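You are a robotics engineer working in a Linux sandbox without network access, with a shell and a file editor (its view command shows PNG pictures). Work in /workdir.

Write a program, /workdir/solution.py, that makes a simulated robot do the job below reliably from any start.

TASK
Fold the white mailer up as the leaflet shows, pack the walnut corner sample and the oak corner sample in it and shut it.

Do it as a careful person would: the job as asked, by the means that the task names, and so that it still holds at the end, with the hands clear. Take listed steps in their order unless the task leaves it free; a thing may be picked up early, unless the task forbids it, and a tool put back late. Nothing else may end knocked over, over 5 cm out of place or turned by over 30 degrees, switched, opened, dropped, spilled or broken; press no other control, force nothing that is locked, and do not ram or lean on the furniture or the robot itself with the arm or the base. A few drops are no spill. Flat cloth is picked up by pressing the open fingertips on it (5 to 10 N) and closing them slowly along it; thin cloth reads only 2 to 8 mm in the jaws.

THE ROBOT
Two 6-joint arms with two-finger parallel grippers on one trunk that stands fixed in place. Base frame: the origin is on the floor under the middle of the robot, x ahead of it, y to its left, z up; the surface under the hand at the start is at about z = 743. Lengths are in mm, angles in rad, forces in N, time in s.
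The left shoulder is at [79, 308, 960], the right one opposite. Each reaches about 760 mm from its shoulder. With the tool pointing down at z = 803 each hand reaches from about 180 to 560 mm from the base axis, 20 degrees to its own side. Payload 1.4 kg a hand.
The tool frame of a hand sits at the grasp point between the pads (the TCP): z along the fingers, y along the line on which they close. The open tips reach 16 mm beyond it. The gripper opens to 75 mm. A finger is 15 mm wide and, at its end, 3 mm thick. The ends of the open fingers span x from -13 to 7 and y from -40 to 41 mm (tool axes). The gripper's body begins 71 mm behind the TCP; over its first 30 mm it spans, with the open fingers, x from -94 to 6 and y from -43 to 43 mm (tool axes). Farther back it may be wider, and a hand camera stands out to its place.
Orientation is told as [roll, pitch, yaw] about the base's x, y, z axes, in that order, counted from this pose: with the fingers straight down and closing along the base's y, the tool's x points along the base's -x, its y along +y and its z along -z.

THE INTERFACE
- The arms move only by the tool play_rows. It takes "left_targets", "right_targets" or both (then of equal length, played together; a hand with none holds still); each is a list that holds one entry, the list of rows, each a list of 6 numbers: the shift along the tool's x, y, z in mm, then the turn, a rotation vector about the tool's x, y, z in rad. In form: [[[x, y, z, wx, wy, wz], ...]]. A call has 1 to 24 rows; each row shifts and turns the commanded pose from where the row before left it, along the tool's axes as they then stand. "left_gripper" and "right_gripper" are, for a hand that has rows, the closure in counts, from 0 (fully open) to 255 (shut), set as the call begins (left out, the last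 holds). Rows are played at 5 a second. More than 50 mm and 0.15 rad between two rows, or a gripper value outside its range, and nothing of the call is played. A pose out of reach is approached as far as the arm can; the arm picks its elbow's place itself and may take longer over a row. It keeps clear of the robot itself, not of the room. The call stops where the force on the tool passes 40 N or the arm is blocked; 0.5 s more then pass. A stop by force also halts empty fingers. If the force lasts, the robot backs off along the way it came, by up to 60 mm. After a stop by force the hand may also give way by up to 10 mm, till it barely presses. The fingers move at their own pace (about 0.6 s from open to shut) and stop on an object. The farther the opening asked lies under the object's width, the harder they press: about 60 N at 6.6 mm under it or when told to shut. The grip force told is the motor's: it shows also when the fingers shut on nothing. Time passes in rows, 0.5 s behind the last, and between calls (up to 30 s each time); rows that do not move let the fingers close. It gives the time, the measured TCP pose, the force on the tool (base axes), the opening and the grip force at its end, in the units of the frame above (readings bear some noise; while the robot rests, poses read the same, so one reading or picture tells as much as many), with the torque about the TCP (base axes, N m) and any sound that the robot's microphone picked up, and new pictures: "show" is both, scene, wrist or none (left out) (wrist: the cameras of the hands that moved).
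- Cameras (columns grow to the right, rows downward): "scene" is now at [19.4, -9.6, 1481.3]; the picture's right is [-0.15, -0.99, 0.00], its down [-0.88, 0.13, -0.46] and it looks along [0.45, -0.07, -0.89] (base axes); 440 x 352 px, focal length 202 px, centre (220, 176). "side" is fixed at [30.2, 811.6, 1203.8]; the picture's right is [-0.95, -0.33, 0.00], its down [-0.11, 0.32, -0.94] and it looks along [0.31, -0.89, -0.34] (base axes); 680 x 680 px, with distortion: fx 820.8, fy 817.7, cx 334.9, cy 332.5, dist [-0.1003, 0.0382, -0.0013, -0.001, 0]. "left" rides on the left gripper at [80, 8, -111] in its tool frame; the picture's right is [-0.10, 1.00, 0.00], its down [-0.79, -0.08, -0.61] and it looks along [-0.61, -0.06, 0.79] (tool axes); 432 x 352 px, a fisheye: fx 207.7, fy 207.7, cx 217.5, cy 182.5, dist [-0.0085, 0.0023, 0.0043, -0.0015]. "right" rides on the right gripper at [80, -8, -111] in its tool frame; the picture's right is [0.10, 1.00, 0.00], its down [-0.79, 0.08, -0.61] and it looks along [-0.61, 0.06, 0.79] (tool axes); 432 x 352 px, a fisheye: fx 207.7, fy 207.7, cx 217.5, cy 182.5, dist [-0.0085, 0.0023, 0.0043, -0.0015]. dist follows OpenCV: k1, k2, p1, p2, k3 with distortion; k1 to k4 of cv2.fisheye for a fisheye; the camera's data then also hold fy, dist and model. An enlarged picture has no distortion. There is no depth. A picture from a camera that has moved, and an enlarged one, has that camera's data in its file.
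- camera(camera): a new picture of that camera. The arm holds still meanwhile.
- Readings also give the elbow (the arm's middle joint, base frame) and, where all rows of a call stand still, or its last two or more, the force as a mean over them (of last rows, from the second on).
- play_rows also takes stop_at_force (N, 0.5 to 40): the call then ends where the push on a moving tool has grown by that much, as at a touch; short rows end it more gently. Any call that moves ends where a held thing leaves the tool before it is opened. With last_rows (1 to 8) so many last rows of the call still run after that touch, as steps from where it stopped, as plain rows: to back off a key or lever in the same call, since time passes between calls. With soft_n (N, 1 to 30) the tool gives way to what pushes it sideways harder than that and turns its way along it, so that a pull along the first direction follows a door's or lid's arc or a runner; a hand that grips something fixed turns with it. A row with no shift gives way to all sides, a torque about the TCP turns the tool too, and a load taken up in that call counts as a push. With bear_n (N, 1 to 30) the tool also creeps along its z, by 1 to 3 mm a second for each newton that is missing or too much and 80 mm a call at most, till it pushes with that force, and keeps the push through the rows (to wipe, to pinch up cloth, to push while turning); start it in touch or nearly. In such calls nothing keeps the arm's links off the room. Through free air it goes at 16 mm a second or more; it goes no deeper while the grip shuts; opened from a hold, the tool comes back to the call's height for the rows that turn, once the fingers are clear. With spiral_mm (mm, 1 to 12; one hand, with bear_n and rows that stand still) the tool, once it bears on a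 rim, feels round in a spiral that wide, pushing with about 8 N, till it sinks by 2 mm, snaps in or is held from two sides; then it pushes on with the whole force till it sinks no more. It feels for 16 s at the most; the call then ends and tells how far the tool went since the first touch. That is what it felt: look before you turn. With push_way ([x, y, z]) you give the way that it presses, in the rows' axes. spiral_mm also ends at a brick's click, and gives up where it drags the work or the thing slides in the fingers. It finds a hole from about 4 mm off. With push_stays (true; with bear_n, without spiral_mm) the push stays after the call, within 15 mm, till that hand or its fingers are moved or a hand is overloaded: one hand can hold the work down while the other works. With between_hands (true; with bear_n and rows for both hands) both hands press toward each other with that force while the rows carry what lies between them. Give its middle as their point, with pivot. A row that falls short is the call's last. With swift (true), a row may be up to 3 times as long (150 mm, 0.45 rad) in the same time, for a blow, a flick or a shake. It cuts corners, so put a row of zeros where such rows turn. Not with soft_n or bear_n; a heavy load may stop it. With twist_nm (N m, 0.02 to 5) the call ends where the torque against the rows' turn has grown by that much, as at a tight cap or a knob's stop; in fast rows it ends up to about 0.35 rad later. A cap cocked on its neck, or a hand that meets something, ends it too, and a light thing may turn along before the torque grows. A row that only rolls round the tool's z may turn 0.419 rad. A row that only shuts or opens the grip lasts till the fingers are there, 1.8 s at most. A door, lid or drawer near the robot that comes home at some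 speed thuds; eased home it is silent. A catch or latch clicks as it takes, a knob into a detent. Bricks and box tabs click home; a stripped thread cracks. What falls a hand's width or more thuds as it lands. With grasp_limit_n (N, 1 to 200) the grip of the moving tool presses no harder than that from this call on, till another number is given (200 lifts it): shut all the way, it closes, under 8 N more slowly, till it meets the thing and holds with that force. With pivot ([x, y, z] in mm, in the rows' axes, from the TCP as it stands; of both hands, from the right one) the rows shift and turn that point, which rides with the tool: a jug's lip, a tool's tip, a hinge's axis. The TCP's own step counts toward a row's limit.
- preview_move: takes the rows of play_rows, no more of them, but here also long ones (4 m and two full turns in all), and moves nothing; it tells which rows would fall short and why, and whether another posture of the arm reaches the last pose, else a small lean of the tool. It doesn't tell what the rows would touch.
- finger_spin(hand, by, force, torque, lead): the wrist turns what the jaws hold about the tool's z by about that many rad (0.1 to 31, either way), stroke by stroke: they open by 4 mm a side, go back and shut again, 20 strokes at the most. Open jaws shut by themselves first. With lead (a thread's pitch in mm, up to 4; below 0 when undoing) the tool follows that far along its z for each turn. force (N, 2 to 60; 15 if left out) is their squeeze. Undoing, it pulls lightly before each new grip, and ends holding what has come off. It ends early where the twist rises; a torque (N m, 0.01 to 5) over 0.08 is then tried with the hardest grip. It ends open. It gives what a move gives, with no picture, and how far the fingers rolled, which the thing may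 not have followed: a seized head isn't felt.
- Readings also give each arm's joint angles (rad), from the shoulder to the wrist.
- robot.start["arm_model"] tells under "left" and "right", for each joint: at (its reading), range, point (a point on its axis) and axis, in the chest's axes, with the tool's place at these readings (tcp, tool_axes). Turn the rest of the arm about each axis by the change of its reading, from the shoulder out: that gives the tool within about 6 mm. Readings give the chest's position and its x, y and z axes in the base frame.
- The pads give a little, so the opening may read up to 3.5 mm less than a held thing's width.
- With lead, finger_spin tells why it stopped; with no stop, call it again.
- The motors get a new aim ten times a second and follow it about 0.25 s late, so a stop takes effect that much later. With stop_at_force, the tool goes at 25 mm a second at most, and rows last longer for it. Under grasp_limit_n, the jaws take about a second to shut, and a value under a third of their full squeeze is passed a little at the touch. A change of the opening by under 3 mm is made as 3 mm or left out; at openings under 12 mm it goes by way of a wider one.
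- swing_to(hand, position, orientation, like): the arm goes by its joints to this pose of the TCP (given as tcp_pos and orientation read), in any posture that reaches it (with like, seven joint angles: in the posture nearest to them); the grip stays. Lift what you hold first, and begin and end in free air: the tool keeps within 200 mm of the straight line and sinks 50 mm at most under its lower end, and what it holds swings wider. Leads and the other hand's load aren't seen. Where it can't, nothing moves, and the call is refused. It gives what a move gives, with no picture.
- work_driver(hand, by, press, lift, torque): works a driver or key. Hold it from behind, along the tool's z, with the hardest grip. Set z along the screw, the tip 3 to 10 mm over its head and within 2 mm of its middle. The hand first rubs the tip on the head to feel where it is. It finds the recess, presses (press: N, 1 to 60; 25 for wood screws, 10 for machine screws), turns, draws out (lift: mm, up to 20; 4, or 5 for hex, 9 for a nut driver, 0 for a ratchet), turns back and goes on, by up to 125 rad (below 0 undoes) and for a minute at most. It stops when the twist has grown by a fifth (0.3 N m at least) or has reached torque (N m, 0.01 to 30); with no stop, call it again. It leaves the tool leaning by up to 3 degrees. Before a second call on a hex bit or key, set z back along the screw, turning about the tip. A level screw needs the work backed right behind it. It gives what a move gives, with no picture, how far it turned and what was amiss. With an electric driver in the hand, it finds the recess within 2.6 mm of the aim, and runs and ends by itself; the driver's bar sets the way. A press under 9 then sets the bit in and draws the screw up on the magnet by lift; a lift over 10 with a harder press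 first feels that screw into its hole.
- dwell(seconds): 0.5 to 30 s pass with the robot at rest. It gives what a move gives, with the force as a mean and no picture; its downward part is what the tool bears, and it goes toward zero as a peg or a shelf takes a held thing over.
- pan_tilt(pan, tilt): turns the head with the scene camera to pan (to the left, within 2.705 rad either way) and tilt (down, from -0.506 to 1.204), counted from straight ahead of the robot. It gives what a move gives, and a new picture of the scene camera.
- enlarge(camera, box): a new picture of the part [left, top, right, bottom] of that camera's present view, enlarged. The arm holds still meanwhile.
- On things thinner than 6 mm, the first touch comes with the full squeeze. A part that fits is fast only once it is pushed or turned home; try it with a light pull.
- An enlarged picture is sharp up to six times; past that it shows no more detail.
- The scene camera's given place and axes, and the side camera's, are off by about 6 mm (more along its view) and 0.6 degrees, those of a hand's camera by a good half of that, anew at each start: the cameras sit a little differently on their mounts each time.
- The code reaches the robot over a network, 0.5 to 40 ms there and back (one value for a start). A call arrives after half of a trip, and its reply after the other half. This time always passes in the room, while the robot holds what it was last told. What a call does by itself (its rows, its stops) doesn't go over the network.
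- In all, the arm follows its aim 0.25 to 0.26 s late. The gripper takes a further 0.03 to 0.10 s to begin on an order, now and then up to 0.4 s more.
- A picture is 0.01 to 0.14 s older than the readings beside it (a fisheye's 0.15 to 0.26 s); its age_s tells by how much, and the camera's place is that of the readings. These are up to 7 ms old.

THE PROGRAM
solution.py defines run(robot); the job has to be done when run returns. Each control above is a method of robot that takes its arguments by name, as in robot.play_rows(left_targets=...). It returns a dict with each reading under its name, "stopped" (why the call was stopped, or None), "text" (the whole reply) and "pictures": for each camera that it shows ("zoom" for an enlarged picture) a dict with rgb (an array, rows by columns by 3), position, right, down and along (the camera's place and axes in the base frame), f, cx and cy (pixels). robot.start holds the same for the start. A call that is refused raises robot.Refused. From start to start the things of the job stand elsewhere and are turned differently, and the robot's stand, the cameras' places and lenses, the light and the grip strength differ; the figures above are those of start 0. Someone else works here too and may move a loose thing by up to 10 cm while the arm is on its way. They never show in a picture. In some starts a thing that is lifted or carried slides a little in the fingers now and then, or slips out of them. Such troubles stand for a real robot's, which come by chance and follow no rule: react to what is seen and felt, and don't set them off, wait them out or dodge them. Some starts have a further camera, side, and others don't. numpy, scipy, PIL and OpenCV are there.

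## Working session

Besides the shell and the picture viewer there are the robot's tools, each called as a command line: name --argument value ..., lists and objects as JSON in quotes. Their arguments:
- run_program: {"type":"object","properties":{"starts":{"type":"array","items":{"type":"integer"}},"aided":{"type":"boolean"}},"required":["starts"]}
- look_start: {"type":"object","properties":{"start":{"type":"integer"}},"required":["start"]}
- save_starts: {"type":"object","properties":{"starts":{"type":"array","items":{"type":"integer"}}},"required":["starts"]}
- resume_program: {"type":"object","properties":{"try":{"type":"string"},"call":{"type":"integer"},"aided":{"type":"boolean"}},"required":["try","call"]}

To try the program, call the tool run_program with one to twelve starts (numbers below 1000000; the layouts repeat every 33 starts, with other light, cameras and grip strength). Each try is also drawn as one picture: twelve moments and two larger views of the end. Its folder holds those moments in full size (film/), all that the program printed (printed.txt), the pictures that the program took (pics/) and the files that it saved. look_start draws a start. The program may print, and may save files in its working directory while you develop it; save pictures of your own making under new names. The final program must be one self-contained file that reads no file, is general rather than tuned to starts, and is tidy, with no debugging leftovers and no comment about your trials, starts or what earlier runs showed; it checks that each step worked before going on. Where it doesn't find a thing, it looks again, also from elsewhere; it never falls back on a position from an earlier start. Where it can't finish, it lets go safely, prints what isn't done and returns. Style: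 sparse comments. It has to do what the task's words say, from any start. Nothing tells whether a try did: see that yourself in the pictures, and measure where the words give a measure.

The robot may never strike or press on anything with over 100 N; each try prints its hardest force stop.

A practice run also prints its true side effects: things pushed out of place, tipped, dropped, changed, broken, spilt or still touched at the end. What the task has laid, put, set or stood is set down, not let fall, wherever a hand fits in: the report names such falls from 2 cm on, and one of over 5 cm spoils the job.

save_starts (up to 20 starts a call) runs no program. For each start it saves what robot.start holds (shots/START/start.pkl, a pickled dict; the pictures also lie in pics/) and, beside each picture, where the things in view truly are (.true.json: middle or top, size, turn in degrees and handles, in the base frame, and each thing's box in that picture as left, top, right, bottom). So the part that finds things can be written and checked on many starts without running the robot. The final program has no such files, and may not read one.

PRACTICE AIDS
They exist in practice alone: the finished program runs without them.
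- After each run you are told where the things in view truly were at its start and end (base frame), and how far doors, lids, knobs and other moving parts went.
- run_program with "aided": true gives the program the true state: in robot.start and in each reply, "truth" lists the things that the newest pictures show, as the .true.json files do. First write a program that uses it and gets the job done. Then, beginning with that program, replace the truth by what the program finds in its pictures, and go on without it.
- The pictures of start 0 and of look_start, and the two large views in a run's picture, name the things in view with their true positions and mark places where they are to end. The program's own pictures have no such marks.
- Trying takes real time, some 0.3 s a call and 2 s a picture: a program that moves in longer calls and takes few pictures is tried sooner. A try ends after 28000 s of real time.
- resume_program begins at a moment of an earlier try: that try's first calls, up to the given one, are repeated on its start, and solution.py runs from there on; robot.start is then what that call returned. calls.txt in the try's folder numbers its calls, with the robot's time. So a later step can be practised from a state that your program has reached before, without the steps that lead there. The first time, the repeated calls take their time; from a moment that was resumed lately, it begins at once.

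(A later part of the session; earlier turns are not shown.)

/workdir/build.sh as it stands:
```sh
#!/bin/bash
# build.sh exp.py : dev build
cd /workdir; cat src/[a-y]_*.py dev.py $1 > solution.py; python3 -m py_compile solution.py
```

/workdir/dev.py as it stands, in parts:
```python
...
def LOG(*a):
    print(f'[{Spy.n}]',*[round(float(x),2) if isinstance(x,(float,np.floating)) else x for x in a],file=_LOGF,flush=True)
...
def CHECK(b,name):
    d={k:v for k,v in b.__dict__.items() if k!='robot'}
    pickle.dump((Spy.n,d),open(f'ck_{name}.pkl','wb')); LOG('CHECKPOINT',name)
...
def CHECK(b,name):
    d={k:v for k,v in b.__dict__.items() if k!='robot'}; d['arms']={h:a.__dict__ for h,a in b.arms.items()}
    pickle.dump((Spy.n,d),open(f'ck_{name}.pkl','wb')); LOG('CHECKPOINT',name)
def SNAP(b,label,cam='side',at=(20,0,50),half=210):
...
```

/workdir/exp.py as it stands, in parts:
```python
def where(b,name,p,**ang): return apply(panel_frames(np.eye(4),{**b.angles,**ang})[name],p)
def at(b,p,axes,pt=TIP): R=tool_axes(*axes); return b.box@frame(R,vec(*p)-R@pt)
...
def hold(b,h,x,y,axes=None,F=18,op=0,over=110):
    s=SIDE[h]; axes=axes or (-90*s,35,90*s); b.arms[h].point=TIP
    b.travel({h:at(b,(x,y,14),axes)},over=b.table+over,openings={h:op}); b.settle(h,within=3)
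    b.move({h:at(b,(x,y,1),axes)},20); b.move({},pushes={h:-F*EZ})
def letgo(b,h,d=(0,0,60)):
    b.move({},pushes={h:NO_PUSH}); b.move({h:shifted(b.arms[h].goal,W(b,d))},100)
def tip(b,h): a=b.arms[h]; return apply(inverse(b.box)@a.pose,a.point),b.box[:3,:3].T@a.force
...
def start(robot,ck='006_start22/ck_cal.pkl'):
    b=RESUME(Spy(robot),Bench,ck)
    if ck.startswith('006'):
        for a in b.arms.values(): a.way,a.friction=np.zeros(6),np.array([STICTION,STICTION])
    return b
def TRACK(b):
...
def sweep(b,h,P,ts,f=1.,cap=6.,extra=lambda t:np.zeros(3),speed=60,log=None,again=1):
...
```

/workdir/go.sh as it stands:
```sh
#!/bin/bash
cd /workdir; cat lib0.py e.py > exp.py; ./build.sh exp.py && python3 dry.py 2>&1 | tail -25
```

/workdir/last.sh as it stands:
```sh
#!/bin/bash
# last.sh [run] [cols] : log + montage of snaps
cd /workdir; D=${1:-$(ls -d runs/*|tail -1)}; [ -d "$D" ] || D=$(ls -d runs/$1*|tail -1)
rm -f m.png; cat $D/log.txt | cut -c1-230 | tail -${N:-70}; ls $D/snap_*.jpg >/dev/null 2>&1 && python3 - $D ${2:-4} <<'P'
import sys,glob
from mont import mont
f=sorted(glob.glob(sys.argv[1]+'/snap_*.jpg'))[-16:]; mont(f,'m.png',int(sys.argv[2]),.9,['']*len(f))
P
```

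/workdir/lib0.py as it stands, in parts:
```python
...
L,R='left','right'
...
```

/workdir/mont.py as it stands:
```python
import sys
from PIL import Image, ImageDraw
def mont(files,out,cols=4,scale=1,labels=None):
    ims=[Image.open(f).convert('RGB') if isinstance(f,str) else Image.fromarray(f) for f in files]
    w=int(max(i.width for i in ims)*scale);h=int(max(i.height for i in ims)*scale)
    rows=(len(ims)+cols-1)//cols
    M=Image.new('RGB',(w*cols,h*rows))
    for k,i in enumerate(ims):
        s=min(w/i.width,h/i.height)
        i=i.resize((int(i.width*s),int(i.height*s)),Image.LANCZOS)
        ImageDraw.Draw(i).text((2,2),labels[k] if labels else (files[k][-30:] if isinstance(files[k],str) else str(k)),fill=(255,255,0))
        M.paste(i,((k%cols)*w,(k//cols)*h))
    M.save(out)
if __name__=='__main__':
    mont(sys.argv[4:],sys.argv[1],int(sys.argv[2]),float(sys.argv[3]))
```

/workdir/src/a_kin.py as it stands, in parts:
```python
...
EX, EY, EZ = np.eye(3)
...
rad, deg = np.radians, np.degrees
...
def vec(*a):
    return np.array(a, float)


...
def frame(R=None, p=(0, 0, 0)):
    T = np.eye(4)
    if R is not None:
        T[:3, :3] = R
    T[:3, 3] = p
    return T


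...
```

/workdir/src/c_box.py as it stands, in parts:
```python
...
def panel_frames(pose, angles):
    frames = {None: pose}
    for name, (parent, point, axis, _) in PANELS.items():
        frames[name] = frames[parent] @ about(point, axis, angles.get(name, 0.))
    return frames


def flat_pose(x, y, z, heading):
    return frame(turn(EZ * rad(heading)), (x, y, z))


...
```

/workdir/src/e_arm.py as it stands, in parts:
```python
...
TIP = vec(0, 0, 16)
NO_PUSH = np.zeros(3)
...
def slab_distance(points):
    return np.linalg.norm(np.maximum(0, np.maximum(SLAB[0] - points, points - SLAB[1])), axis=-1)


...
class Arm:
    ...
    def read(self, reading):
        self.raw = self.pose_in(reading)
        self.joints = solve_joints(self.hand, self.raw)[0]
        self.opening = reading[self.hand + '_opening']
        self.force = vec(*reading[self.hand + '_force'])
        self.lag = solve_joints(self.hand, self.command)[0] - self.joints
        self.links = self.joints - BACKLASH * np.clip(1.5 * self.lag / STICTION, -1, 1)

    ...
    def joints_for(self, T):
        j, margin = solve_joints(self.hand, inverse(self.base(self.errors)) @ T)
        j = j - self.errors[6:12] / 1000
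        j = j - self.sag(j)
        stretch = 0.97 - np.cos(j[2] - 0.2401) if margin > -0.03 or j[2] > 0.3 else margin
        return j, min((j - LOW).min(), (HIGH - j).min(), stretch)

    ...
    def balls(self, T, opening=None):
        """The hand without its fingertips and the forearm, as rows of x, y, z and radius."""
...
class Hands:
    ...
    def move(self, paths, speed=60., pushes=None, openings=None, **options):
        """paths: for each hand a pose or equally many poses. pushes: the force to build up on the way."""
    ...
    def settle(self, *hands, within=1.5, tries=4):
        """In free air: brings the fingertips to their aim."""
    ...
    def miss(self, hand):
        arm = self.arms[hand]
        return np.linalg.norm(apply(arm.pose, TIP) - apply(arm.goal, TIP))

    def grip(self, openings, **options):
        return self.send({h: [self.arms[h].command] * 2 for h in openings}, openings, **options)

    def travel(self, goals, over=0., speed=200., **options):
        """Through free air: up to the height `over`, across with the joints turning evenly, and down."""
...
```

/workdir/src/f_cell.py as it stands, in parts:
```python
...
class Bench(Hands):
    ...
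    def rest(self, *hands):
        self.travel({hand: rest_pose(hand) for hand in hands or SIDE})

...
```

```bash
cd /workdir && cat src/d_see.py src/f_cell.py dry.py off.py
```

```text
def greenness(rgb):
    rgb = rgb.astype(np.float32)
    return (rgb[..., 1] - rgb[..., 0]) / (rgb[..., 1] + rgb[..., 0] + 10)


def in_picture(pic, uv, margin=3):
    h, w = pic['rgb'].shape[:2]
    ok = (uv[..., 0] > margin) & (uv[..., 0] < w - 1 - margin) & (uv[..., 1] > margin) & (uv[..., 1] < h - 1 - margin)
    if pic.get('model') == 'fisheye':
        ok &= np.hypot(uv[..., 0] - w / 2, uv[..., 1] - h / 2) < 0.5 * w - margin
    return ok


def top_view(pic, camera, z, xs, ys):
    """The picture laid onto the level plane at z; rows follow xs and columns ys."""
    X, Y = np.meshgrid(xs, ys, indexing='ij')
    uv = to_pixels(pic, apply(inverse(camera), np.stack([X, Y, np.full(X.shape, z)], -1)))
    return sample(pic['rgb'], uv) * in_picture(pic, uv, 0)[..., None].astype(np.uint8)


def match_blank(pic, camera, z):
    """Rough pose of the flat blank, and the share of it and of its surround that fits."""
    step, reach, middle = 5., 62, vec(70, 0, 0)
    xs, ys = np.arange(-100, 1050, step), np.arange(-800, 800, step)
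    view = top_view(pic, camera, z, xs, ys)
    green = greenness(view) > 0.16
    if green.sum() < 500:
        return None, 0.
    level = np.median(view[green][:, 1])
    white = ~green & (view.min(-1) > 0.95 * level)
    signed = white.astype(np.float32) - green
    best = (-1, None)
    for heading in range(0, 360, 3):
        shape = np.zeros((2 * reach + 1,) * 2, np.uint8)
        R = turn(EZ * rad(heading))
        for panel in PANELS.values():
            cv2.fillPoly(shape, [np.round(((panel[3] - middle) @ R.T)[:, 1::-1] / step + reach).astype(np.int32)], 1)
        template = 2. * shape - cv2.dilate(shape, np.ones((9, 9), np.uint8))
        score = cv2.matchTemplate(signed, template.astype(np.float32), cv2.TM_CCORR) / np.abs(template).sum()
        i, k = np.unravel_index(score.argmax(), score.shape)
        if score[i, k] > best[0]:
            best = (score[i, k], frame(R, vec(xs[i + reach], ys[k + reach], z) - R @ middle))
    return best[1], best[0]


def peak(scores, offsets):
    """Sub-step place and height of each row's maximum."""
    rows = np.arange(len(scores))
    k = np.clip(scores.argmax(1), 1, scores.shape[1] - 2)
    a, b, c = scores[rows, k - 1], scores[rows, k], scores[rows, k + 1]
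    fine = np.clip((c - a) / np.maximum(2 * (2 * b - a - c), 1e-6), -1, 1)
    return offsets[k] + fine * (offsets[1] - offsets[0]), b


def image_normals(pic, view, points, normals, tangents):
    uv = to_pixels(pic, apply(view, points))
    along = to_pixels(pic, apply(view, points + tangents)) - uv
    n = np.c_[-along[:, 1], along[:, 0]] / (np.linalg.norm(along, axis=1, keepdims=True) + 1e-9)
    return uv, n * np.sign(np.sum(n * (to_pixels(pic, apply(view, points + normals)) - uv), 1))[:, None]


def rim_matches(pic, view, reach):
    """Where the flat blank's rim shows as a step from white to green; view takes it into the camera's axes."""
    red = cv2.GaussianBlur(pic['rgb'][..., 0].astype(np.float32), (0, 0), 0.6)
    green = cv2.GaussianBlur(greenness(pic['rgb']), (0, 0), 0.8)
    uv, n = image_normals(pic, view, RIM, RIM_NORMAL, np.cross(EZ, RIM_NORMAL))
    offsets = np.arange(-reach, reach + 0.1, 0.5)
    n1 = n[:, None]
    q = uv[:, None] + offsets[None, :, None] * n1
    bright = sample(red, q - n1)
    step = (bright - sample(red, q + n1)) * in_picture(pic, q)
    step *= (sample(green, q + 4 * n1) > 0.13) & (np.abs(sample(green, q - 4 * n1)) < 0.1)
    at, height = peak(step, offsets)
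    ok = (height > max(12, 0.4 * np.percentile(height, 85))) & (apply(view, RIM)[:, 2] > 20)
    return RIM[ok], (uv + at[:, None] * n)[ok], n[ok]


def nudge(T, x):
    return T @ frame(turn(x[3:] / 1000), x[:3])


def fit_rim(pics, view, reaches):
    """Refines the blank's pose in the axes of one camera; also gives the number of rim points that fit."""
    good = 0
    for reach in reaches:
        found = [(pic, *rim_matches(pic, view, reach)) for pic in pics]

        def misses(x):
            V = inverse(nudge(inverse(view), x))
            return np.concatenate([np.sum((to_pixels(pic, apply(V, P)) - uv) * n, 1) for pic, P, uv, n in found])
        if sum(len(f[1]) for f in found) < 30:
            return view, 0
        x = least_squares(lambda x: np.r_[misses(x), x[:3] / 40, x[3:] / 200], np.zeros(6),
                          loss='cauchy', f_scale=reach / 5, max_nfev=20).x
        good = int((np.abs(misses(x)) < 0.8).sum())
        view = inverse(nudge(inverse(view), x))
    return view, good


def rest_pose(hand):
    return frame(tool_axes(20 * SIDE[hand], 12, 180 + 20 * SIDE[hand]), (260, 385 * SIDE[hand], 985))


class Bench(Hands):
    """The arms together with what the cameras have found."""

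    def __init__(self, robot):
        super().__init__(robot)
        self.scene = robot.start['pictures']['scene']
        self.head_error = np.eye(4)
        self.box = None
        self.angles = {}

    @property
    def head(self):
        return camera_frame(self.scene) @ self.head_error

    def overview(self):
        self.scene = self.robot.camera(camera='scene')['pictures']['scene']
        return self.scene

    def close_up(self, points, margin=8):
        uv = to_pixels(self.scene, apply(inverse(self.head), points))
        h, w = self.scene['rgb'].shape[:2]
        middle = (uv.min(0) + uv.max(0)) / 2
        size = vec(w, h) * np.clip(((np.ptp(uv, axis=0) + 2 * margin) / (w, h)).max(), 1 / 6, 1)
        corner = np.clip(middle - size / 2, 0, vec(w, h) - size)
        return self.robot.enlarge(camera='scene', box=[int(round(v)) for v in (*corner, *(corner + size))])['pictures']['zoom']

    def hand_view(self, hand):
        arm = self.arms[hand]
        pic = self.send({hand: [arm.command] * 3}, show='wrist')['pictures'][hand]
        if arm.mount is None:
            arm.mount = inverse(arm.raw) @ camera_frame(pic)
        return pic

    def rest(self, *hands):
        self.travel({hand: rest_pose(hand) for hand in hands or SIDE})

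    def find_blank(self):
        """Finds the flat blank with the head camera; this also levels that camera and gives the board's height."""
        for look in ((0., 1.07), (0.3, 1.0), (-0.3, 1.0)):
            self.scene = self.take(self.robot.pan_tilt(pan=look[0], tilt=look[1]))['pictures']['scene']
            self.robot.dwell(seconds=0.5)
            pose, share = match_blank(self.overview(), self.head, self.table)
            if share < 0.5:
                continue
            view, good = fit_rim([self.close_up(apply(pose, RIM))], inverse(self.head) @ pose, (16, 10, 5, 3))
            if good < 120:
                continue
            pose = self.head @ view
            parts = (RIM[:, 0] > 125, (RIM[:, 0] < 125) & (RIM[:, 1] > 0), (RIM[:, 0] < 125) & (RIM[:, 1] < 0))
            view, good = fit_rim([self.close_up(apply(pose, RIM[part]), 4) for part in parts], view, (5, 3, 3))
            pose = self.head @ view
            self.box = flat_pose(*pose[:3, 3], heading_of(pose))
            self.head_error = inverse(camera_frame(self.scene)) @ self.box @ inverse(view)
            self.table = self.box[2, 3] - HALF
            return
        raise Trouble('the flat mailer was not found')

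    def calibration_poses(self, hand):
        s = SIDE[hand]
        middle = apply(self.box, (40, 0, 0))
        middle[0] = np.clip(middle[0], 350, 430)
        way = deg(np.arctan2(middle[1] - 300 * s, middle[0] - 60))
        for dx, dy, z, roll, lean, toward in (
                (0, 120, 130, 0, 0, 0), (20, 140, 70, 85, 25, 90), (40, 40, 90, 70, 30, -90),
                (0, -60, 70, 60, 35, 180), (60, -20, 130, 0, 25, 180), (-40, -40, 70, 0, 0, 0),
                (-50, 20, 80, -60, 30, -90), (20, 0, 110, -85, 35, 150), (-20, 110, 70, -70, 10, 0),
                (50, 90, 80, -10, 30, 110)):
            T = frame(tool_axes(way + s * roll, lean, way + s * toward), middle + vec(dx, s * dy, z))
            if self.arms[hand].joints_for(T)[1] > 0.05:
                yield T

    def calibrate(self, hand):
        arm, views = self.arms[hand], []
        for T in list(self.calibration_poses(hand)):
            self.travel({hand: T}, openings={hand: 0})
            pic = self.hand_view(hand)
            view, good = fit_rim([pic], inverse(arm.camera) @ self.box, (30, 25, 15, 8, 4, 3)[2 * bool(views):])
            if good > 60:
                views.append((arm.links, self.box @ inverse(view)))
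                if len(views) in (1, 3):
                    arm.calibrate(views)
        misses = arm.calibrate(views) if views else np.zeros(0)
        LOG('cal', hand, misses, arm.errors)
        self.rest(hand)
        return (misses < 3).sum() >= 6


# dry run of solution.py: ideal arms, prints tight spots
import sys,traceback
src=open('/workdir/solution.py').read().replace("open('log.txt','w')","open('/dev/null','w')")
exec(compile(src,'/workdir/solution.py','exec'))
DRY=True
class _R: start={'pictures':{}}; Refused=Exception; dwell=lambda *a,**k:None
SNAP=TRACK=CHECK=lambda *a,**k:None
TRUE=ANG=lambda *a,**k:''
def _send(s,poses,openings=None,**k):
    for h,P in poses.items(): a=s.arms[h]; a.command=P[-1]; a.joints=a.links=a.aim.copy()
    for h,o in (openings or {}).items(): s.arms[h].opening=o
    return {'left_grasp_force':0,'right_grasp_force':0,'text':'','stopped':None}
Hands.send=_send; Hands.settle=lambda *a,**k:None
_room=Hands.room; _seen=[]
def room(s,h,T,opening=None):
    r=_room(s,h,T,opening)
    if sys._getframe(2).f_code.co_name!='move' and sys._getframe(1).f_code.co_name!='move': return r
    _seen.append((h,r,T)); return 100
Hands.room=room
_move=Hands.move
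def mv(s,*a,**k):
    _seen.clear(); g0={h:s.arms[h].goal for h in SIDE}; out=_move(s,*a,**k)
    P={h:[T for g,_,T in _seen if g==h] for h in SIDE}; n=max(map(len,P.values()))
    g=min(gap(*[s.arms[h].balls(P[h][i] if P[h] else g0[h]) for h in SIDE]) for i in range(n))
    h,r,T=min(_seen,key=lambda x:x[1])
    if r<10 or g<35:
        B=s.arms[h].balls(T); j,m=s.arms[h].joints_for(T)
        print('TIGHT',[f'{f.name}:{f.lineno}' for f in traceback.extract_stack()[1:-1]],h,'joint %.0f slab %.0f board %.0f gap %.0f'%(200*m,(slab_distance(B[:,:3])-B[:,3]).min(),(B[:,2]-B[:,3]).min()-s.table,g),deg(j).round(),apply(inverse(s.box)@T,TIP).round())
    return out
Hands.move=mv
run(_R()); print('dry ok')
# offline bench: python3 -i / exec(open('off.py').read())
import glob,os
_src=''.join(open(f).read() for f in sorted(glob.glob('/workdir/src/[a-y]_*.py')))+open('/workdir/dev.py').read().replace("open('log.txt','w')","__import__('sys').stdout")+open('/workdir/lib0.py').read()
exec(compile(_src,'src','exec'))
class _R: start={}; Refused=Exception
b=start(_R()); b.box=flat_pose(400,0,b.box[2,3],0)
for a in b.arms.values(): a.opening=0
```

resume_program --try "021_start22" --call 116 --aided true

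```text
start 22: the program crashed; ended at 243 s after 38 calls; force stops 0; side effects: sample mailer lid is still touched; sample mailer right inner is still touched; picture: runs/023_start22/film.png
truly, at the start (base frame, mm): white mailer middle [394.0, 32.0, 758.0], turned -81.0 degrees; walnut corner sample middle [514.0, 326.0, 766.0], turned -88.0 degrees; white mailer inside top [398.0, 32.0, 759.0], turned -81.0 degrees; oak corner sample middle [520.0, -260.0, 766.0], turned -50.0 degrees; white mailer left front ear middle [277.0, 150.0, 758.0], turned to -0.0 degrees (shut 90.0, open 0.0); white mailer left outer wall middle [372.0, 170.0, 758.0], turned to 0.0 degrees (shut 90.0, open 0.0); white mailer left wall top middle [366.0, 204.0, 758.0], turned to -0.0 degrees (shut 90.0, open 0.0); white mailer left inner wall middle [361.0, 238.0, 758.0], turned to -0.0 degrees (shut 90.0, open 0.0); white mailer front wall middle [297.0, 16.0, 758.0], turned to 0.0 degrees (shut 90.0, open 0.0); white mailer left back ear middle [468.0, 180.0, 758.0], turned to 0.0 degrees (shut 90.0, open 0.0); white mailer back wall middle [491.0, 47.0, 758.0], turned to 0.0 degrees (shut 90.0, open 0.0); white mailer right front ear middle [320.0, -117.0, 758.0], turned to -0.0 degrees (shut 90.0, open 0.0); white mailer left lid wing middle [568.0, 182.0, 758.0], turned to 0.0 degrees (shut 90.0, open 0.0); white mailer right outer wall middle [416.0, -106.0, 758.0], turned to 0.0 degrees (shut 90.0, open 0.0); white mailer lid middle [586.0, 63.0, 758.0], turned to -0.0 degrees (shut 90.0, open 0.0); packing work board middle [523.0, -49.0, 752.0], turned -81.0 degrees
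truly, at the end (base frame, mm): white mailer middle [375.0, 23.0, 758.0], turned -75.0 degrees; walnut corner sample middle [514.0, 326.0, 766.0], turned -88.0 degrees; white mailer inside top [379.0, 24.0, 759.0], turned -75.0 degrees; oak corner sample middle [520.0, -260.0, 766.0], turned -50.0 degrees; white mailer right inner wall middle [429.0, -179.0, 758.0], turned to 0.2 degrees (shut 90.0, open 0.0); white mailer left lid wing middle [298.0, 127.0, 795.0], turned to 7.9 degrees (shut 90.0, open 0.0); white mailer right wall top middle [420.0, -146.0, 758.0], turned to -0.2 degrees (shut 90.0, open 0.0); white mailer left outer wall middle [340.0, 159.0, 758.0], turned to -0.0 degrees (shut 90.0, open 0.0); white mailer right outer wall middle [411.0, -112.0, 758.0], turned to 0.0 degrees (shut 90.0, open 0.0); white mailer left back ear middle [385.0, 165.0, 780.0], turned to -5.7 degrees (shut 90.0, open 0.0); white mailer right back ear middle [454.0, -96.0, 780.0], turned to -6.1 degrees (shut 90.0, open 0.0); white mailer left front ear middle [247.0, 129.0, 758.0], turned to 0.8 degrees (shut 90.0, open 0.0); white mailer left wall top middle [331.0, 192.0, 758.0], turned to 1.2 degrees (shut 90.0, open 0.0); white mailer lid middle [330.0, 11.0, 798.0], turned to 40.4 degrees (shut 90.0, open 0.0); white mailer right lid wing middle [359.0, -105.0, 802.0], turned to -9.9 degrees (shut 90.0, open 0.0); white mailer back wall middle [416.0, 34.0, 778.0], turned to 139.8 degrees (shut 90.0, open 0.0)
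truly, parts that move: white mailer left front ear turns from 90 (shut) to 0 (open) degrees: -0 at the start, -0 to 1 on the way, 0.8 at the end; white mailer left outer wall turns from 90 (shut) to 0 (open) degrees: 0 at the start, -1.8 to 1 on the way, -0 at the end; white mailer left wall top turns from 90 (shut) to 0 (open) degrees: -0 at the start, -0 to 1.2 on the way, 1.2 at the end; white mailer left inner wall turns from 90 (shut) to 0 (open) degrees: -0 at the start, -0 to -0 on the way, 0 at the end; white mailer front wall turns from 90 (shut) to 0 (open) degrees: 0 at the start, 0 to 0 on the way, 0 at the end; white mailer left back ear turns from 90 (shut) to 0 (open) degrees: 0 at the start, -5.7 to 20.3 on the way, -5.7 at the end; white mailer back wall turns from 90 (shut) to 0 (open) degrees: 0 at the start, 0 to 139.8 on the way, 139.8 at the end; white mailer right front ear turns from 90 (shut) to 0 (open) degrees: -0 at the start, -0 to 1.1 on the way, 1.1 at the end
Traceback (most recent call last):
  File "solution.py", line 865, in run
    sweep(b,L,P,(40,80,120,145,168),cap=5,log=S)
    ~~~~~^^^^^^^^^^^^^^^^^^^^^^^^^^^^^^^^^^^^^^^
  File "solution.py", line 846, in sweep
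    b.move({h:[P(t) for t in np.linspace(t0,t1,4)[1:]]},speed,pushes={h:f*w+W(b,extra(t1))})
    ~~~~~~^^^^^^^^^^^^^^^^^^^^^^^^^^^^^^^^^^^^^^^^^^^^^^^^^^^^^^^^^^^^^^^^^^^^^^^^^^^^^^^^^^
  File "solution.py", line 565, in move
    return self.send(poses, openings, **options)
           ~~~~~~~~~^^^^^^^^^^^^^^^^^^^^^^^^^^^^
  File "solution.py", line 541, in send
    raise Trouble('a move was cut short')
<run_path>.Trouble: a move was cut short
```

```bash
cd /workdir && ./last.sh
```

```text
[129] SNAP 40 [384.0, 24.0, 758.0] 10.0 tilt 0 back=36 Lbe=6 Lwing=15 lid=2
[129]   sw 40 f 1.0 lag 11.9 [ -3.5 -10.4   6.8] None
[131] SNAP 70 [385.0, 24.0, 758.0] 10.0 tilt 0 back=69 Lbe=6 Lwing=13 lid=6 Rfe=1 Router=1
[131]   sw 70 f 3.53 lag -3.33 [ 2.8 -2.2 -2. ] None
[133] SNAP 95 [383.0, 24.0, 758.0] 11.0 tilt 0 back=87 Lbe=6 Lwing=8 lid=4 Rfe=1 Router=1
[133]   sw 95 f 2.83 lag 11.59 [-11.6  -4.2   0.1] None
[134] TEXT the right forearm leant on something, up to 5 N
[135] SNAP 115 [376.0, 23.0, 758.0] 15.0 tilt 0 back=94 Lbe=6 Lwing=8 lid=-3 Rfe=1 Router=1
[135]   sw 115 f 4.0 lag 28.95 [-27.9  -7.   -8.4] None
[136] TEXT the right forearm leant on something, up to 5 N
[137] SNAP 115 [376.0, 23.0, 758.0] 15.0 tilt 0 back=94 Lbe=6 Lwing=8 lid=-3 Rfe=1 Router=1
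[137]   sw 115 f 4.0 lag 28.93 [-27.8  -7.   -8.6] None
[138] TEXT the right forearm leant on something, up to 5 N
[139] SNAP rest [376.0, 23.0, 758.0] 15.0 tilt 0 back=41 Lbe=6 Lwing=11 lid=1 Rfe=1 Router=1
[149] SNAP 80 [376.0, 23.0, 762.0] 15.0 tilt 2 back=79 Lbe=6 Lwing=10 lid=3 Rfe=1 Router=1
[149]   sw 80 f 1.0 lag -0.89 [ 0.6 -0.6 -1.6] None
[151] SNAP 120 [375.0, 23.0, 759.0] 15.0 tilt 0 back=118 Lbe=6 Lwing=10 Louter=-2 Ltop=1 lid=5 Rfe=1 Rwing=-10
[151]   sw 120 f 0.83 lag 0.87 [-2.2 -0.5  2.4] None
[153] SNAP 145 [375.0, 23.0, 758.0] 15.0 tilt 0 Lbe=1 Lfe=1 Lwing=8 Louter=-1 Ltop=1 lid=7 Rbe=-1 Rfe=1 Rwing=-10
[153]   sw 145 f 1.0 lag 13.39 [-9.5  1.9 -9.6] None
[154] TEXT left hand out of reach, approached as far as the arm can: row 5 (row 5: the arm would meet the robot's body; short by 6.0 mm and 0.017 rad)
```

View /workdir/m.png

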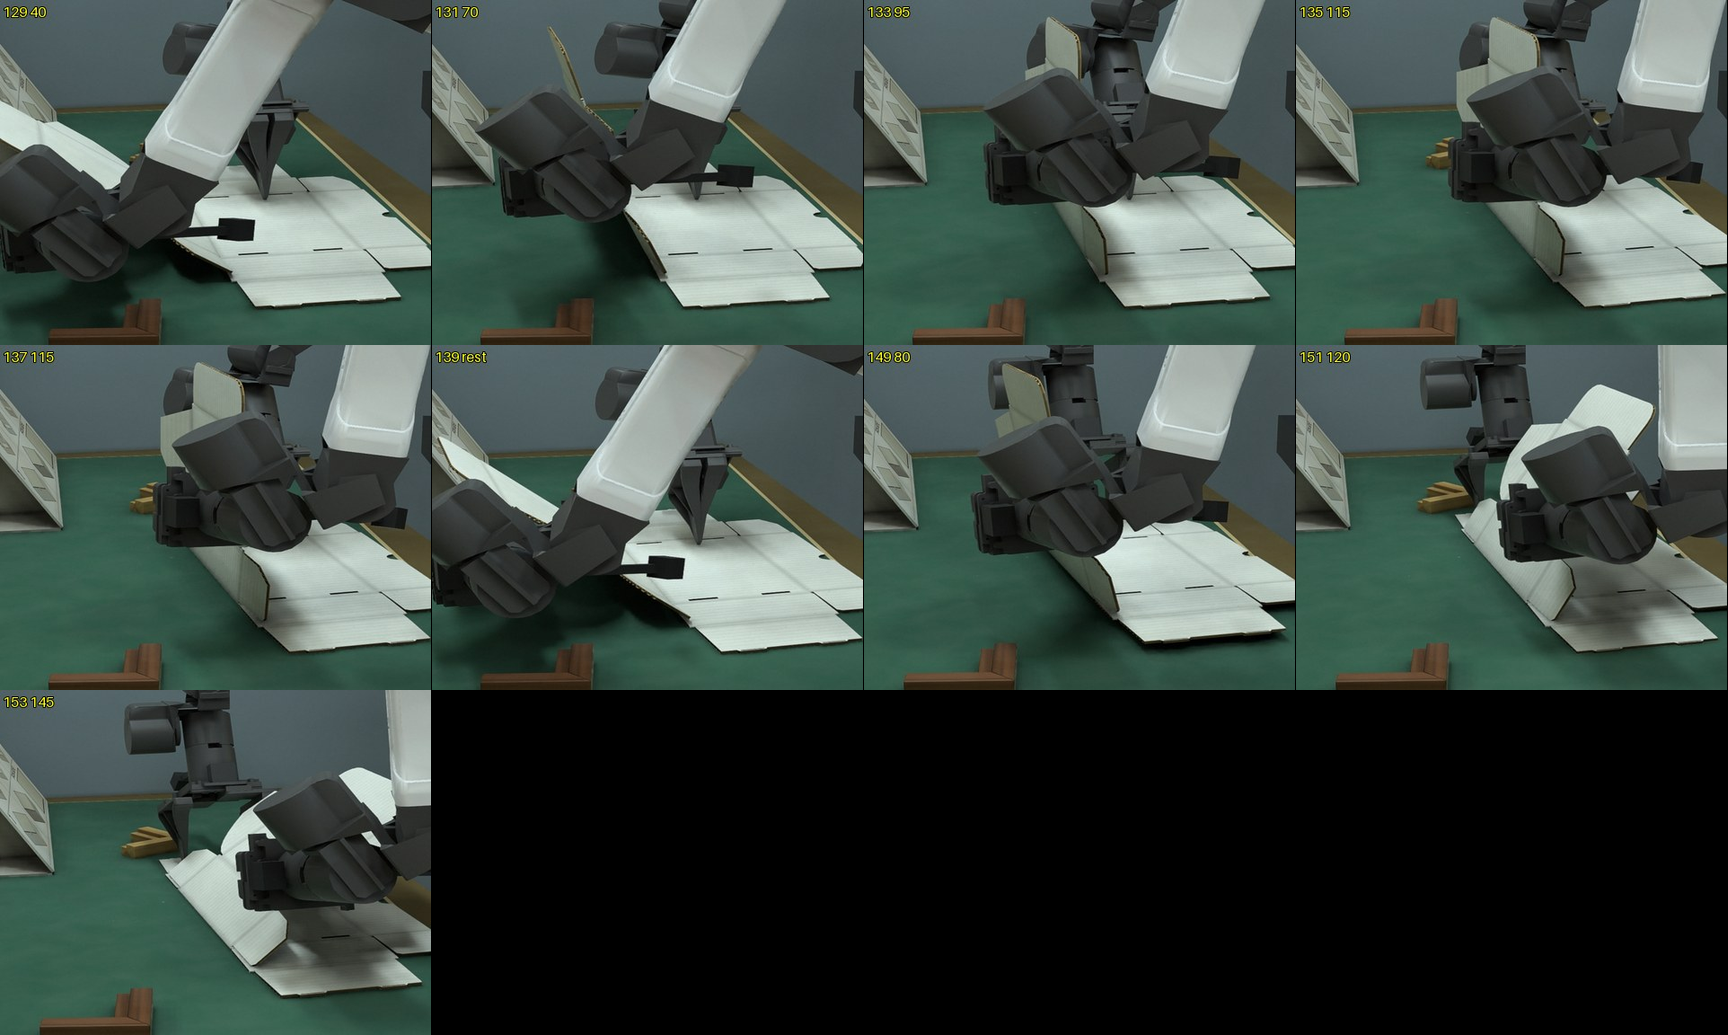

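```bash
cd /workdir && cat > e.py <<'E'
def run(robot):
    b=start(robot,'021_start22/ck_pried.pkl'); TRACK(b)
    hold(b,R,-10,-200,(90,25,-90),op=70,over=50)
    t0=vec(6,0,16); b.arms[L].point=t0
    def P(t):
        I=lambda a,c:np.interp(t,a,c)
        ax=(I((60,90,140),(5,-12,-5)),I((12,40,60,90,150),(57,80,80,66,56)),I((60,90,140),(95,78,85)))
        p=where(b,'back',(I((45,100),(185,119)),I((12,40),(125,84)),I((12,40,80),(-22,-14,-3))),back=t,lid=0)
        return at(b,p,ax,t0)
    b.travel({L:at(b,(195,165,10),(5,57,95),t0)},over=b.table+100,openings={L:0}); b.settle(L)
    b.move({L:[at(b,(195,163,1),(5,57,95),t0),P(12)]},25)
    S=lambda t:SNAP(b,str(t),at=(50,0,70))
    f=sweep(b,L,P,(12,40,60,80,100,120,140,155,170),cap=14,log=S,again=2)
    b.move({L:[P(t) for t in (145,125,105,85,65,55)]},100,pushes={L:NO_PUSH}); S('rest')
    letgo(b,L,(0,90,0)); letgo(b,R); b.rest(); TRACK(b); S('end'); CHECK(b,'back')
E
./go.sh
```

```text
TIGHT ['run:860', 'travel:599'] left joint 78 slab 193 board 22 gap 399 [  9.  66.  68.  35. -55. -11.] [201. 166.  10.]
dry ok
```

resume_program --try "021_start22" --call 116 --aided true

```text
start 22: the program ran to its end; ended at 244 s after 43 calls; force stops 0; side effects: none; picture: runs/024_start22/film.png
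truly, at the start (base frame, mm): white mailer middle [394.0, 32.0, 758.0], turned -81.0 degrees; walnut corner sample middle [514.0, 326.0, 766.0], turned -88.0 degrees; white mailer inside top [398.0, 32.0, 759.0], turned -81.0 degrees; oak corner sample middle [520.0, -260.0, 766.0], turned -50.0 degrees; white mailer left front ear middle [277.0, 150.0, 758.0], turned to -0.0 degrees (shut 90.0, open 0.0); white mailer left outer wall middle [372.0, 170.0, 758.0], turned to 0.0 degrees (shut 90.0, open 0.0); white mailer left wall top middle [366.0, 204.0, 758.0], turned to -0.0 degrees (shut 90.0, open 0.0); white mailer left inner wall middle [361.0, 238.0, 758.0], turned to -0.0 degrees (shut 90.0, open 0.0); white mailer front wall middle [297.0, 16.0, 758.0], turned to 0.0 degrees (shut 90.0, open 0.0); white mailer left back ear middle [468.0, 180.0, 758.0], turned to 0.0 degrees (shut 90.0, open 0.0); white mailer back wall middle [491.0, 47.0, 758.0], turned to 0.0 degrees (shut 90.0, open 0.0); white mailer right front ear middle [320.0, -117.0, 758.0], turned to -0.0 degrees (shut 90.0, open 0.0); white mailer left lid wing middle [568.0, 182.0, 758.0], turned to 0.0 degrees (shut 90.0, open 0.0); white mailer right outer wall middle [416.0, -106.0, 758.0], turned to 0.0 degrees (shut 90.0, open 0.0); white mailer lid middle [586.0, 63.0, 758.0], turned to -0.0 degrees (shut 90.0, open 0.0); packing work board middle [523.0, -49.0, 752.0], turned -81.0 degrees
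truly, at the end (base frame, mm): white mailer middle [364.0, 23.0, 758.0], turned -74.0 degrees; walnut corner sample middle [514.0, 326.0, 766.0], turned -88.0 degrees; white mailer inside top [367.0, 24.0, 759.0], turned -74.0 degrees; oak corner sample middle [520.0, -260.0, 766.0], turned -50.0 degrees; white mailer left inner wall middle [307.0, 224.0, 759.0], turned to 0.2 degrees (shut 90.0, open 0.0); white mailer left wall top middle [316.0, 191.0, 758.0], turned to 1.1 degrees (shut 90.0, open 0.0); white mailer left lid wing middle [461.0, 175.0, 868.0], turned to 1.5 degrees (shut 90.0, open 0.0); white mailer left back ear middle [404.0, 174.0, 785.0], turned to 6.9 degrees (shut 90.0, open 0.0); white mailer left outer wall middle [326.0, 157.0, 758.0], turned to 0.0 degrees (shut 90.0, open 0.0); white mailer right front ear middle [307.0, -133.0, 759.0], turned to 1.3 degrees (shut 90.0, open 0.0); white mailer left front ear middle [234.0, 126.0, 758.0], turned to 0.8 degrees (shut 90.0, open 0.0); white mailer right inner wall middle [420.0, -179.0, 758.0], turned to 0.2 degrees (shut 90.0, open 0.0); white mailer right wall top middle [411.0, -146.0, 758.0], turned to -0.3 degrees (shut 90.0, open 0.0); shirt mount middle [257.0, 686.0, 755.0], turned -78.0 degrees; white mailer right outer wall middle [401.0, -112.0, 758.0], turned to 0.0 degrees (shut 90.0, open 0.0); white mailer lid middle [493.0, 59.0, 866.0], turned to -0.5 degrees (shut 90.0, open 0.0)
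truly, parts that move: white mailer left front ear turns from 90 (shut) to 0 (open) degrees: -0 at the start, -0 to 0.8 on the way, 0.8 at the end; white mailer left outer wall turns from 90 (shut) to 0 (open) degrees: 0 at the start, -2.6 to 0 on the way, 0 at the end; white mailer left wall top turns from 90 (shut) to 0 (open) degrees: -0 at the start, -0 to 1.8 on the way, 1.1 at the end; white mailer left inner wall turns from 90 (shut) to 0 (open) degrees: -0 at the start, -0.1 to 0.2 on the way, 0.2 at the end; white mailer front wall turns from 90 (shut) to 0 (open) degrees: 0 at the start, 0 to 0 on the way, 0 at the end; white mailer left back ear turns from 90 (shut) to 0 (open) degrees: 0 at the start, 0 to 13 on the way, 6.9 at the end; white mailer back wall turns from 90 (shut) to 0 (open) degrees: 0 at the start, 0 to 125.2 on the way, 58.1 at the end; white mailer right front ear turns from 90 (shut) to 0 (open) degrees: -0 at the start, -0 to 3.3 on the way, 1.3 at the end
```

```bash
cd /workdir && ./last.sh
```

```text
[131] SNAP 40 [383.0, 22.0, 784.0] 11.0 tilt 10 back=21 Lbe=6 Lwing=2 lid=-1 Rbe=1 Rfe=2 Rinner=3 Router=3 Rtop=3
[131]   sw 40 f 1.0 lag 2.15 [4.5 0.6 6.4] None
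[133] SNAP 60 [384.0, 20.0, 795.0] 11.0 tilt 14 back=25 Lbe=6 Lwing=2 Louter=-2 lid=-1 Rbe=1 Rfe=3 Rinner=5 Router=4 Rtop=5
[133]   sw 60 f 1.46 lag -0.04 [ 0.  -0.6  0. ] None
[135] SNAP 80 [382.0, 22.0, 782.0] 11.0 tilt 10 back=48 Lbe=6 Louter=-2 Rfe=3 Rinner=3 Router=4 Rtop=3
[135]   sw 80 f 1.45 lag 24.44 [-23.7  -2.9  -7. ] None
[137] SNAP 100 [380.0, 24.0, 759.0] 11.0 tilt 1 back=67 Lbe=13 Lwing=-4 Louter=-2 lid=-2 Rbe=-2 Rfe=1 Router=1
[137]   sw 100 f 6.85 lag 6.81 [-22.5 -15.9   5.1] None
[139] SNAP 120 [369.0, 23.0, 758.0] 14.0 tilt 0 back=107 Lbe=7 Louter=-1 Ltop=1 lid=-1 Rbe=-1 Rfe=1
[139]   sw 120 f 8.22 lag -10.71 [ 9.3 -1.1  5.5] None
[141] SNAP 140 [368.0, 23.0, 759.0] 14.0 tilt 1 back=118 Lbe=7 Louter=-3 Ltop=2 lid=-1 Rbe=-1 Rfe=1 Rwing=-1 Router=1
[141]   sw 140 f 6.25 lag 1.82 [ 0.9 -0.5 -3.4] None
[143] SNAP 155 [368.0, 23.0, 758.0] 14.0 tilt 0 back=125 Lbe=1 Ltop=1 lid=-2 Rbe=-1 Rfe=1 Rwing=-6
[143]   sw 155 f 6.58 lag 5.99 [-6.2  0.4 -3.4] None
[145] SNAP 170 [368.0, 23.0, 758.0] 14.0 tilt 0 back=110 Lbe=4 Ltop=1 Rbe=-1 Rfe=1 Rwing=-1
[145]   sw 170 f 7.81 lag 1.82 [-26.1  -0.4   4.7] None
[147] SNAP 170 [368.0, 23.0, 758.0] 15.0 tilt 0 back=92 Lbe=5 Ltop=1 lid=-1 Rbe=-1 Rfe=1
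[147]   sw 170 f 8.24 lag -3.62 [-28.5  -2.9  10.9] None
[149] SNAP 170 [368.0, 23.0, 758.0] 15.0 tilt 0 back=92 Lbe=5 Ltop=1 lid=-1 Rbe=-1 Rfe=1
[149]   sw 170 f 7.39 lag -3.35 [-28.8  -2.8  10.7] None
[151] SNAP rest [363.0, 23.0, 758.0] 16.0 tilt 0 back=58 Lbe=7 Lwing=2 Rbe=-1 Rfe=1 Rwing=-1
[159] SNAP end [364.0, 23.0, 758.0] 16.0 tilt 0 Lbe=7 Lfe=1 Lwing=2 Ltop=1 Rfe=1
[159] CHECKPOINT back
```

View /workdir/m.png

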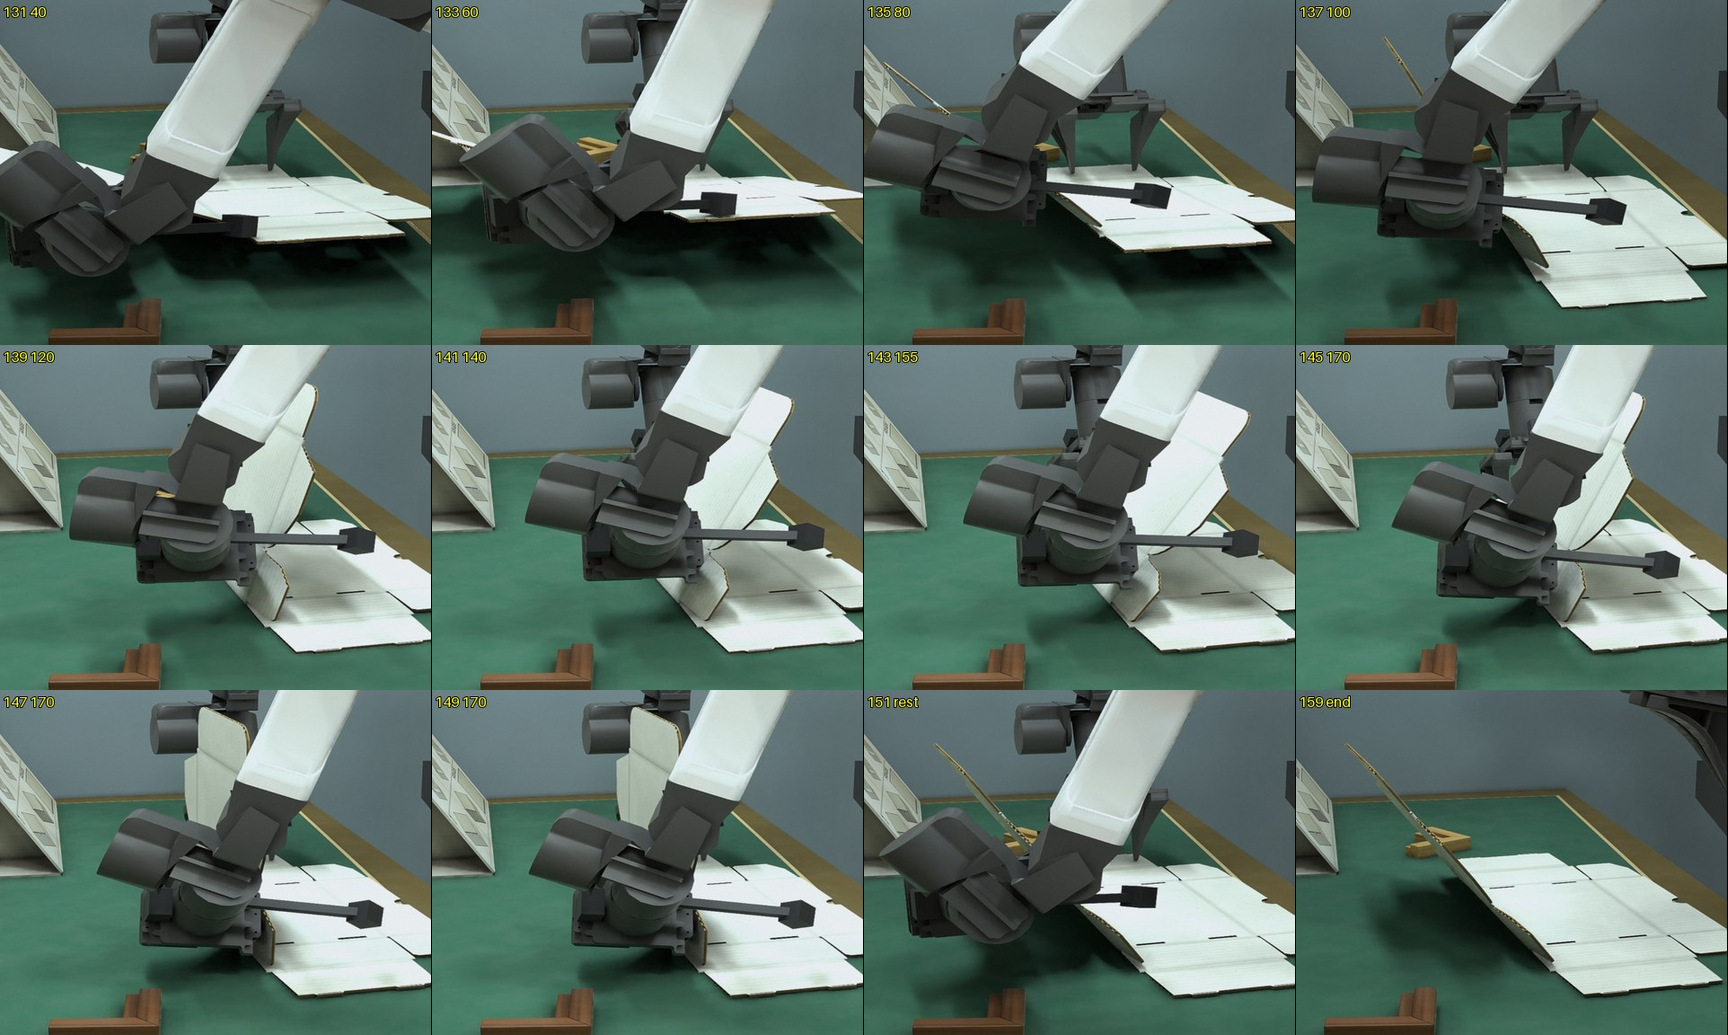

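```bash
cd /workdir && cat >> lib0.py <<'E'
def grasp(point,way,flip):
    z=-vec(np.cos(rad(way)),np.sin(rad(way)),0); y=flip*EZ; R=np.c_[np.cross(y,z),y,z]
    return frame(R,vec(*point,0)-R@TIP)
def on(b,name,G,box=None,**ang): return panel_frames(b.box if box is None else box,{**b.angles,**{k.replace('_',' '):v for k,v in ang.items()}})[name]@G
def back(T,d): return T@frame(None,(0,0,-d))
def why(b,h,T,op=0):
    B=b.arms[h].balls(T,op); j,m=b.arms[h].joints_for(T)
    return '%4.0f %4.0f %4.0f'%(200*m,min(99,(slab_distance(B[:,:3])-B[:,3]).min()),min(99,(B[:,2]-B[:,3]).min()-b.table))
E
cat > t.py <<'E'
exec(open('off.py').read())
for hd in (0,20,40):
  for way in (45,60):
    for flip in (1,-1):
        G=grasp((100,135),way,flip); box=flat_pose(400,0,b.box[2,3],hd)
        print(hd,way,flip,' | '.join(why(b,L,on(b,'left back ear',G,box,back=t,left_back_ear=e)) for t,e in ((14,35),(30,20),(58,0),(90,0),(120,0),(140,-10),(160,-30),(175,-40))))
print('front')
for hd in (0,20,40):
  for way,pt in ((180,(-100,50)),(150,(-100,50)),(130,(-105,70))):
    for flip in (1,-1):
        G=grasp(pt,way,flip); box=flat_pose(410,0,b.box[2,3],hd)
        print(hd,way,flip,' | '.join(why(b,L,on(b,'front',G,box,front=t)) for t in (45,55,90,120,130,140,150,160)))
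E
python3 t.py
```

```text
0 45 1 -108   99   41 |  -58   99   28 |    9   99    6 |   95   99   30 |   95   99    8 |  142   99   11 |  128   99   42 |  100   92   36
0 45 -1 -162   99   22 | -103   99   41 |  -58   99   36 |  143   99   46 |  135   99   37 |   95   89   43 |   13   58   34 |  -25   26    2
0 60 1 -104   99   44 |  -26   99   12 |   34   99  -21 |  104   99   -2 |  100   99  -20 |  106   99  -10 |  147   99   36 |  147   99   43
0 60 -1  -63   99   38 |  -41   99   37 |   -2   99    2 |  104   99    5 |  114   99    2 |   60   99   22 |  -31   99   42 |  -60   68   21
20 45 1 -129   99   41 |  -71   99   28 |   20   99    6 |    3   99   30 |   10   52    8 |   53   32   11 |   52   37   42 |   42   15   36
20 45 -1   -6   99   22 |   66   99   41 |  128   99   36 |  162   99   46 |   69   68   37 |   45   20   43 |   45    1   34 |   15  -23    2
20 60 1 -190   99   44 | -130   99   12 |   -3   99  -21 |   -8   99   -2 |   12   59  -20 |   57   59  -10 |   82   76   36 |   66   58   43
20 60 -1  111   99   38 |  105   99   37 |   87   99    2 |  131   99    5 |   56   43    2 |   30   16   22 |   43   20   42 |   29   -2   21
40 45 1 -204   99   41 | -187   99   28 |  -98   99    6 | -106   36   30 |  -87  -23    8 |  -36  -31   11 |   17   -1   42 |   30    0   36
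40 45 -1  121   99   22 |  119   99   41 |  136   99   36 |   85   85   46 |   44   33   37 |   43    2   43 |   64   -8   34 |   86  -23    2
40 60 1 -116   99   44 | -155   53   12 | -166   43  -21 | -123   -7   -2 | -124  -38  -20 | -113  -38  -10 |   16   -7   36 |   22    8   43
40 60 -1  133   99   38 |  121   82   37 |  105   99    2 |   44   47    5 |  -11   -9    2 |  -34  -22   22 |   29   -3   42 |   49  -13   21
front
0 180 1  160   -6   55 |  178   30   73 |  143   99   99 |  -13   99   82 |  -89   99   64 | -113   99   45 | -137   99   24 | -184   99    0
0 180 -1  -74   -6   55 |  -68   30   73 |  -29   99   99 |   13   99   82 |  -31   99   64 | -120   99   45 | -142   99   24 | -164   99   -5
0 150 1   60   -5   48 |   79   30   66 |  193   99   85 |   95   99   71 |   35   99   57 |  -44   99   39 | -113   99   19 | -144   99   -6
0 150 -1    9  -11   17 |    2   26   30 |    5   99   62 |   28   99   36 |   38   99   24 |   14   99   11 |  -45   99   -3 | -124   99  -31
0 130 1    1  -13   21 |   35   21   27 |  145   99   38 |  117   99   30 |   93   99   24 |   32   99   18 |  -38   99   10 | -134   99  -20
0 130 -1   -9    1   -9 |   37   23   -1 |   31   99   24 |   44   99    3 |   52   99   -5 |   60   99  -13 |   16   99  -22 |  -35   99  -47
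20 180 1  145    5   55 |  181   32   73 |  133   99   99 |   35   99   82 |  -21   99   64 |  -88   99   45 | -114   99   24 | -143   99   -3
20 180 -1 -213  -23   55 | -191   13   73 | -121   99   99 |  -59   99   82 |  -36   99   64 |  -11   99   45 |  -69   99   24 | -148   99  -13
20 150 1  121  -25   48 |  126   10   66 |  177   99   85 |  169   99   71 |  143   99   57 |  106   99   39 |   46   99   19 |  -39   99   -5
20 150 -1  -96  -24   17 | -105   -3   30 | -107   87   62 |  -81   99   36 |  -66   99   24 |  -45   99   11 |  -19   99   -3 |   15   99  -24
20 130 1   39  -38   21 |   46  -12   27 |   96   91   38 |  131   99   30 |  106   99   24 |   84   99   18 |   64   99   10 |   46   99   -7
20 130 -1  -80  -38   -9 |  -65  -38   -1 | -106   33   24 | -116   99    3 | -113   99   -5 | -105   99  -13 |  -89   99  -22 |  -57   99  -30
40 180 1   58    2   55 |   79   19   73 |  108   93   99 |   83   99   82 |   63   99   64 |   30   99   45 |  -29   99   24 | -102   99   -4
40 180 -1 -113  -15   55 | -141   17   73 | -213   77   99 | -145   99   82 | -119   99   64 |  -88   99   45 |  -51   99   24 |  -14   99  -10
40 150 1  130  -19   48 |  166   11   66 |  186   56   85 |  192   96   71 |  156   99   57 |  122   99   39 |   89   99   19 |   58   99   -2
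40 150 -1 -213  -38   17 | -215  -28   30 | -213   50   62 | -208   85   36 | -206   96   24 | -202   99   11 | -197   99   -3 | -187   99  -17
40 130 1  117  -38   21 |  107  -27   27 |   92   36   38 |  107   58   30 |  116   66   24 |  127   73   18 |   98   80   10 |   74   87   -7
40 130 -1 -139  -38   -9 | -160  -38   -1 | -214  -11   24 | -174    9    3 | -155   19   -5 | -131   28  -13 |  -99   34  -22 |  -53   36  -30
```

```bash
cd /workdir && cat > e.py <<'E'
def run(robot):
    b=start(robot,'024_start22/ck_back.pkl'); TRACK(b); b.angles['back']=58
    S=lambda t:SNAP(b,str(t),at=(50,0,70))
    N='left back ear'; G=grasp((100,133),45,-1); b.arms[L].point=TIP
    T=on(b,N,G)
    b.travel({L:back(T,50)},over=b.table+130,openings={L:35}); b.settle(L); b.move({L:T},40); b.settle(L); S('pre')
    b.grip({L:0},grasp_limit_n=200); LOG('op',b.arms[L].opening); S('pinch')
    box=flat_pose(420,-10,b.box[2,3],15)
    b.move({L:on(b,N,G,box,back=65)},40); b.box=box; S('drag')
    t0,e0=65,7
    for t,e in ((90,0),(120,0),(140,-10),(160,-30)):
        b.move({L:[on(b,N,G,back=t0+(t-t0)*k,left_back_ear=e0+(e-e0)*k) for k in (.33,.66,1)]},60,pushes={L:-2.5*EZ}); t0,e0=t,e; S(t); LOG(*tip(b,L),b.miss(L))
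    b.move({L:[on(b,N,G,back=t,left_back_ear=e) for t,e in ((140,-10),(120,0),(100,10),(75,10))]},80,pushes={L:NO_PUSH}); S('back')
    b.grip({L:35}); b.move({L:back(b.arms[L].goal,60)},60); b.rest(L); S('end'); TRACK(b); CHECK(b,'back')
E
./go.sh
```

```text
dry ok
```

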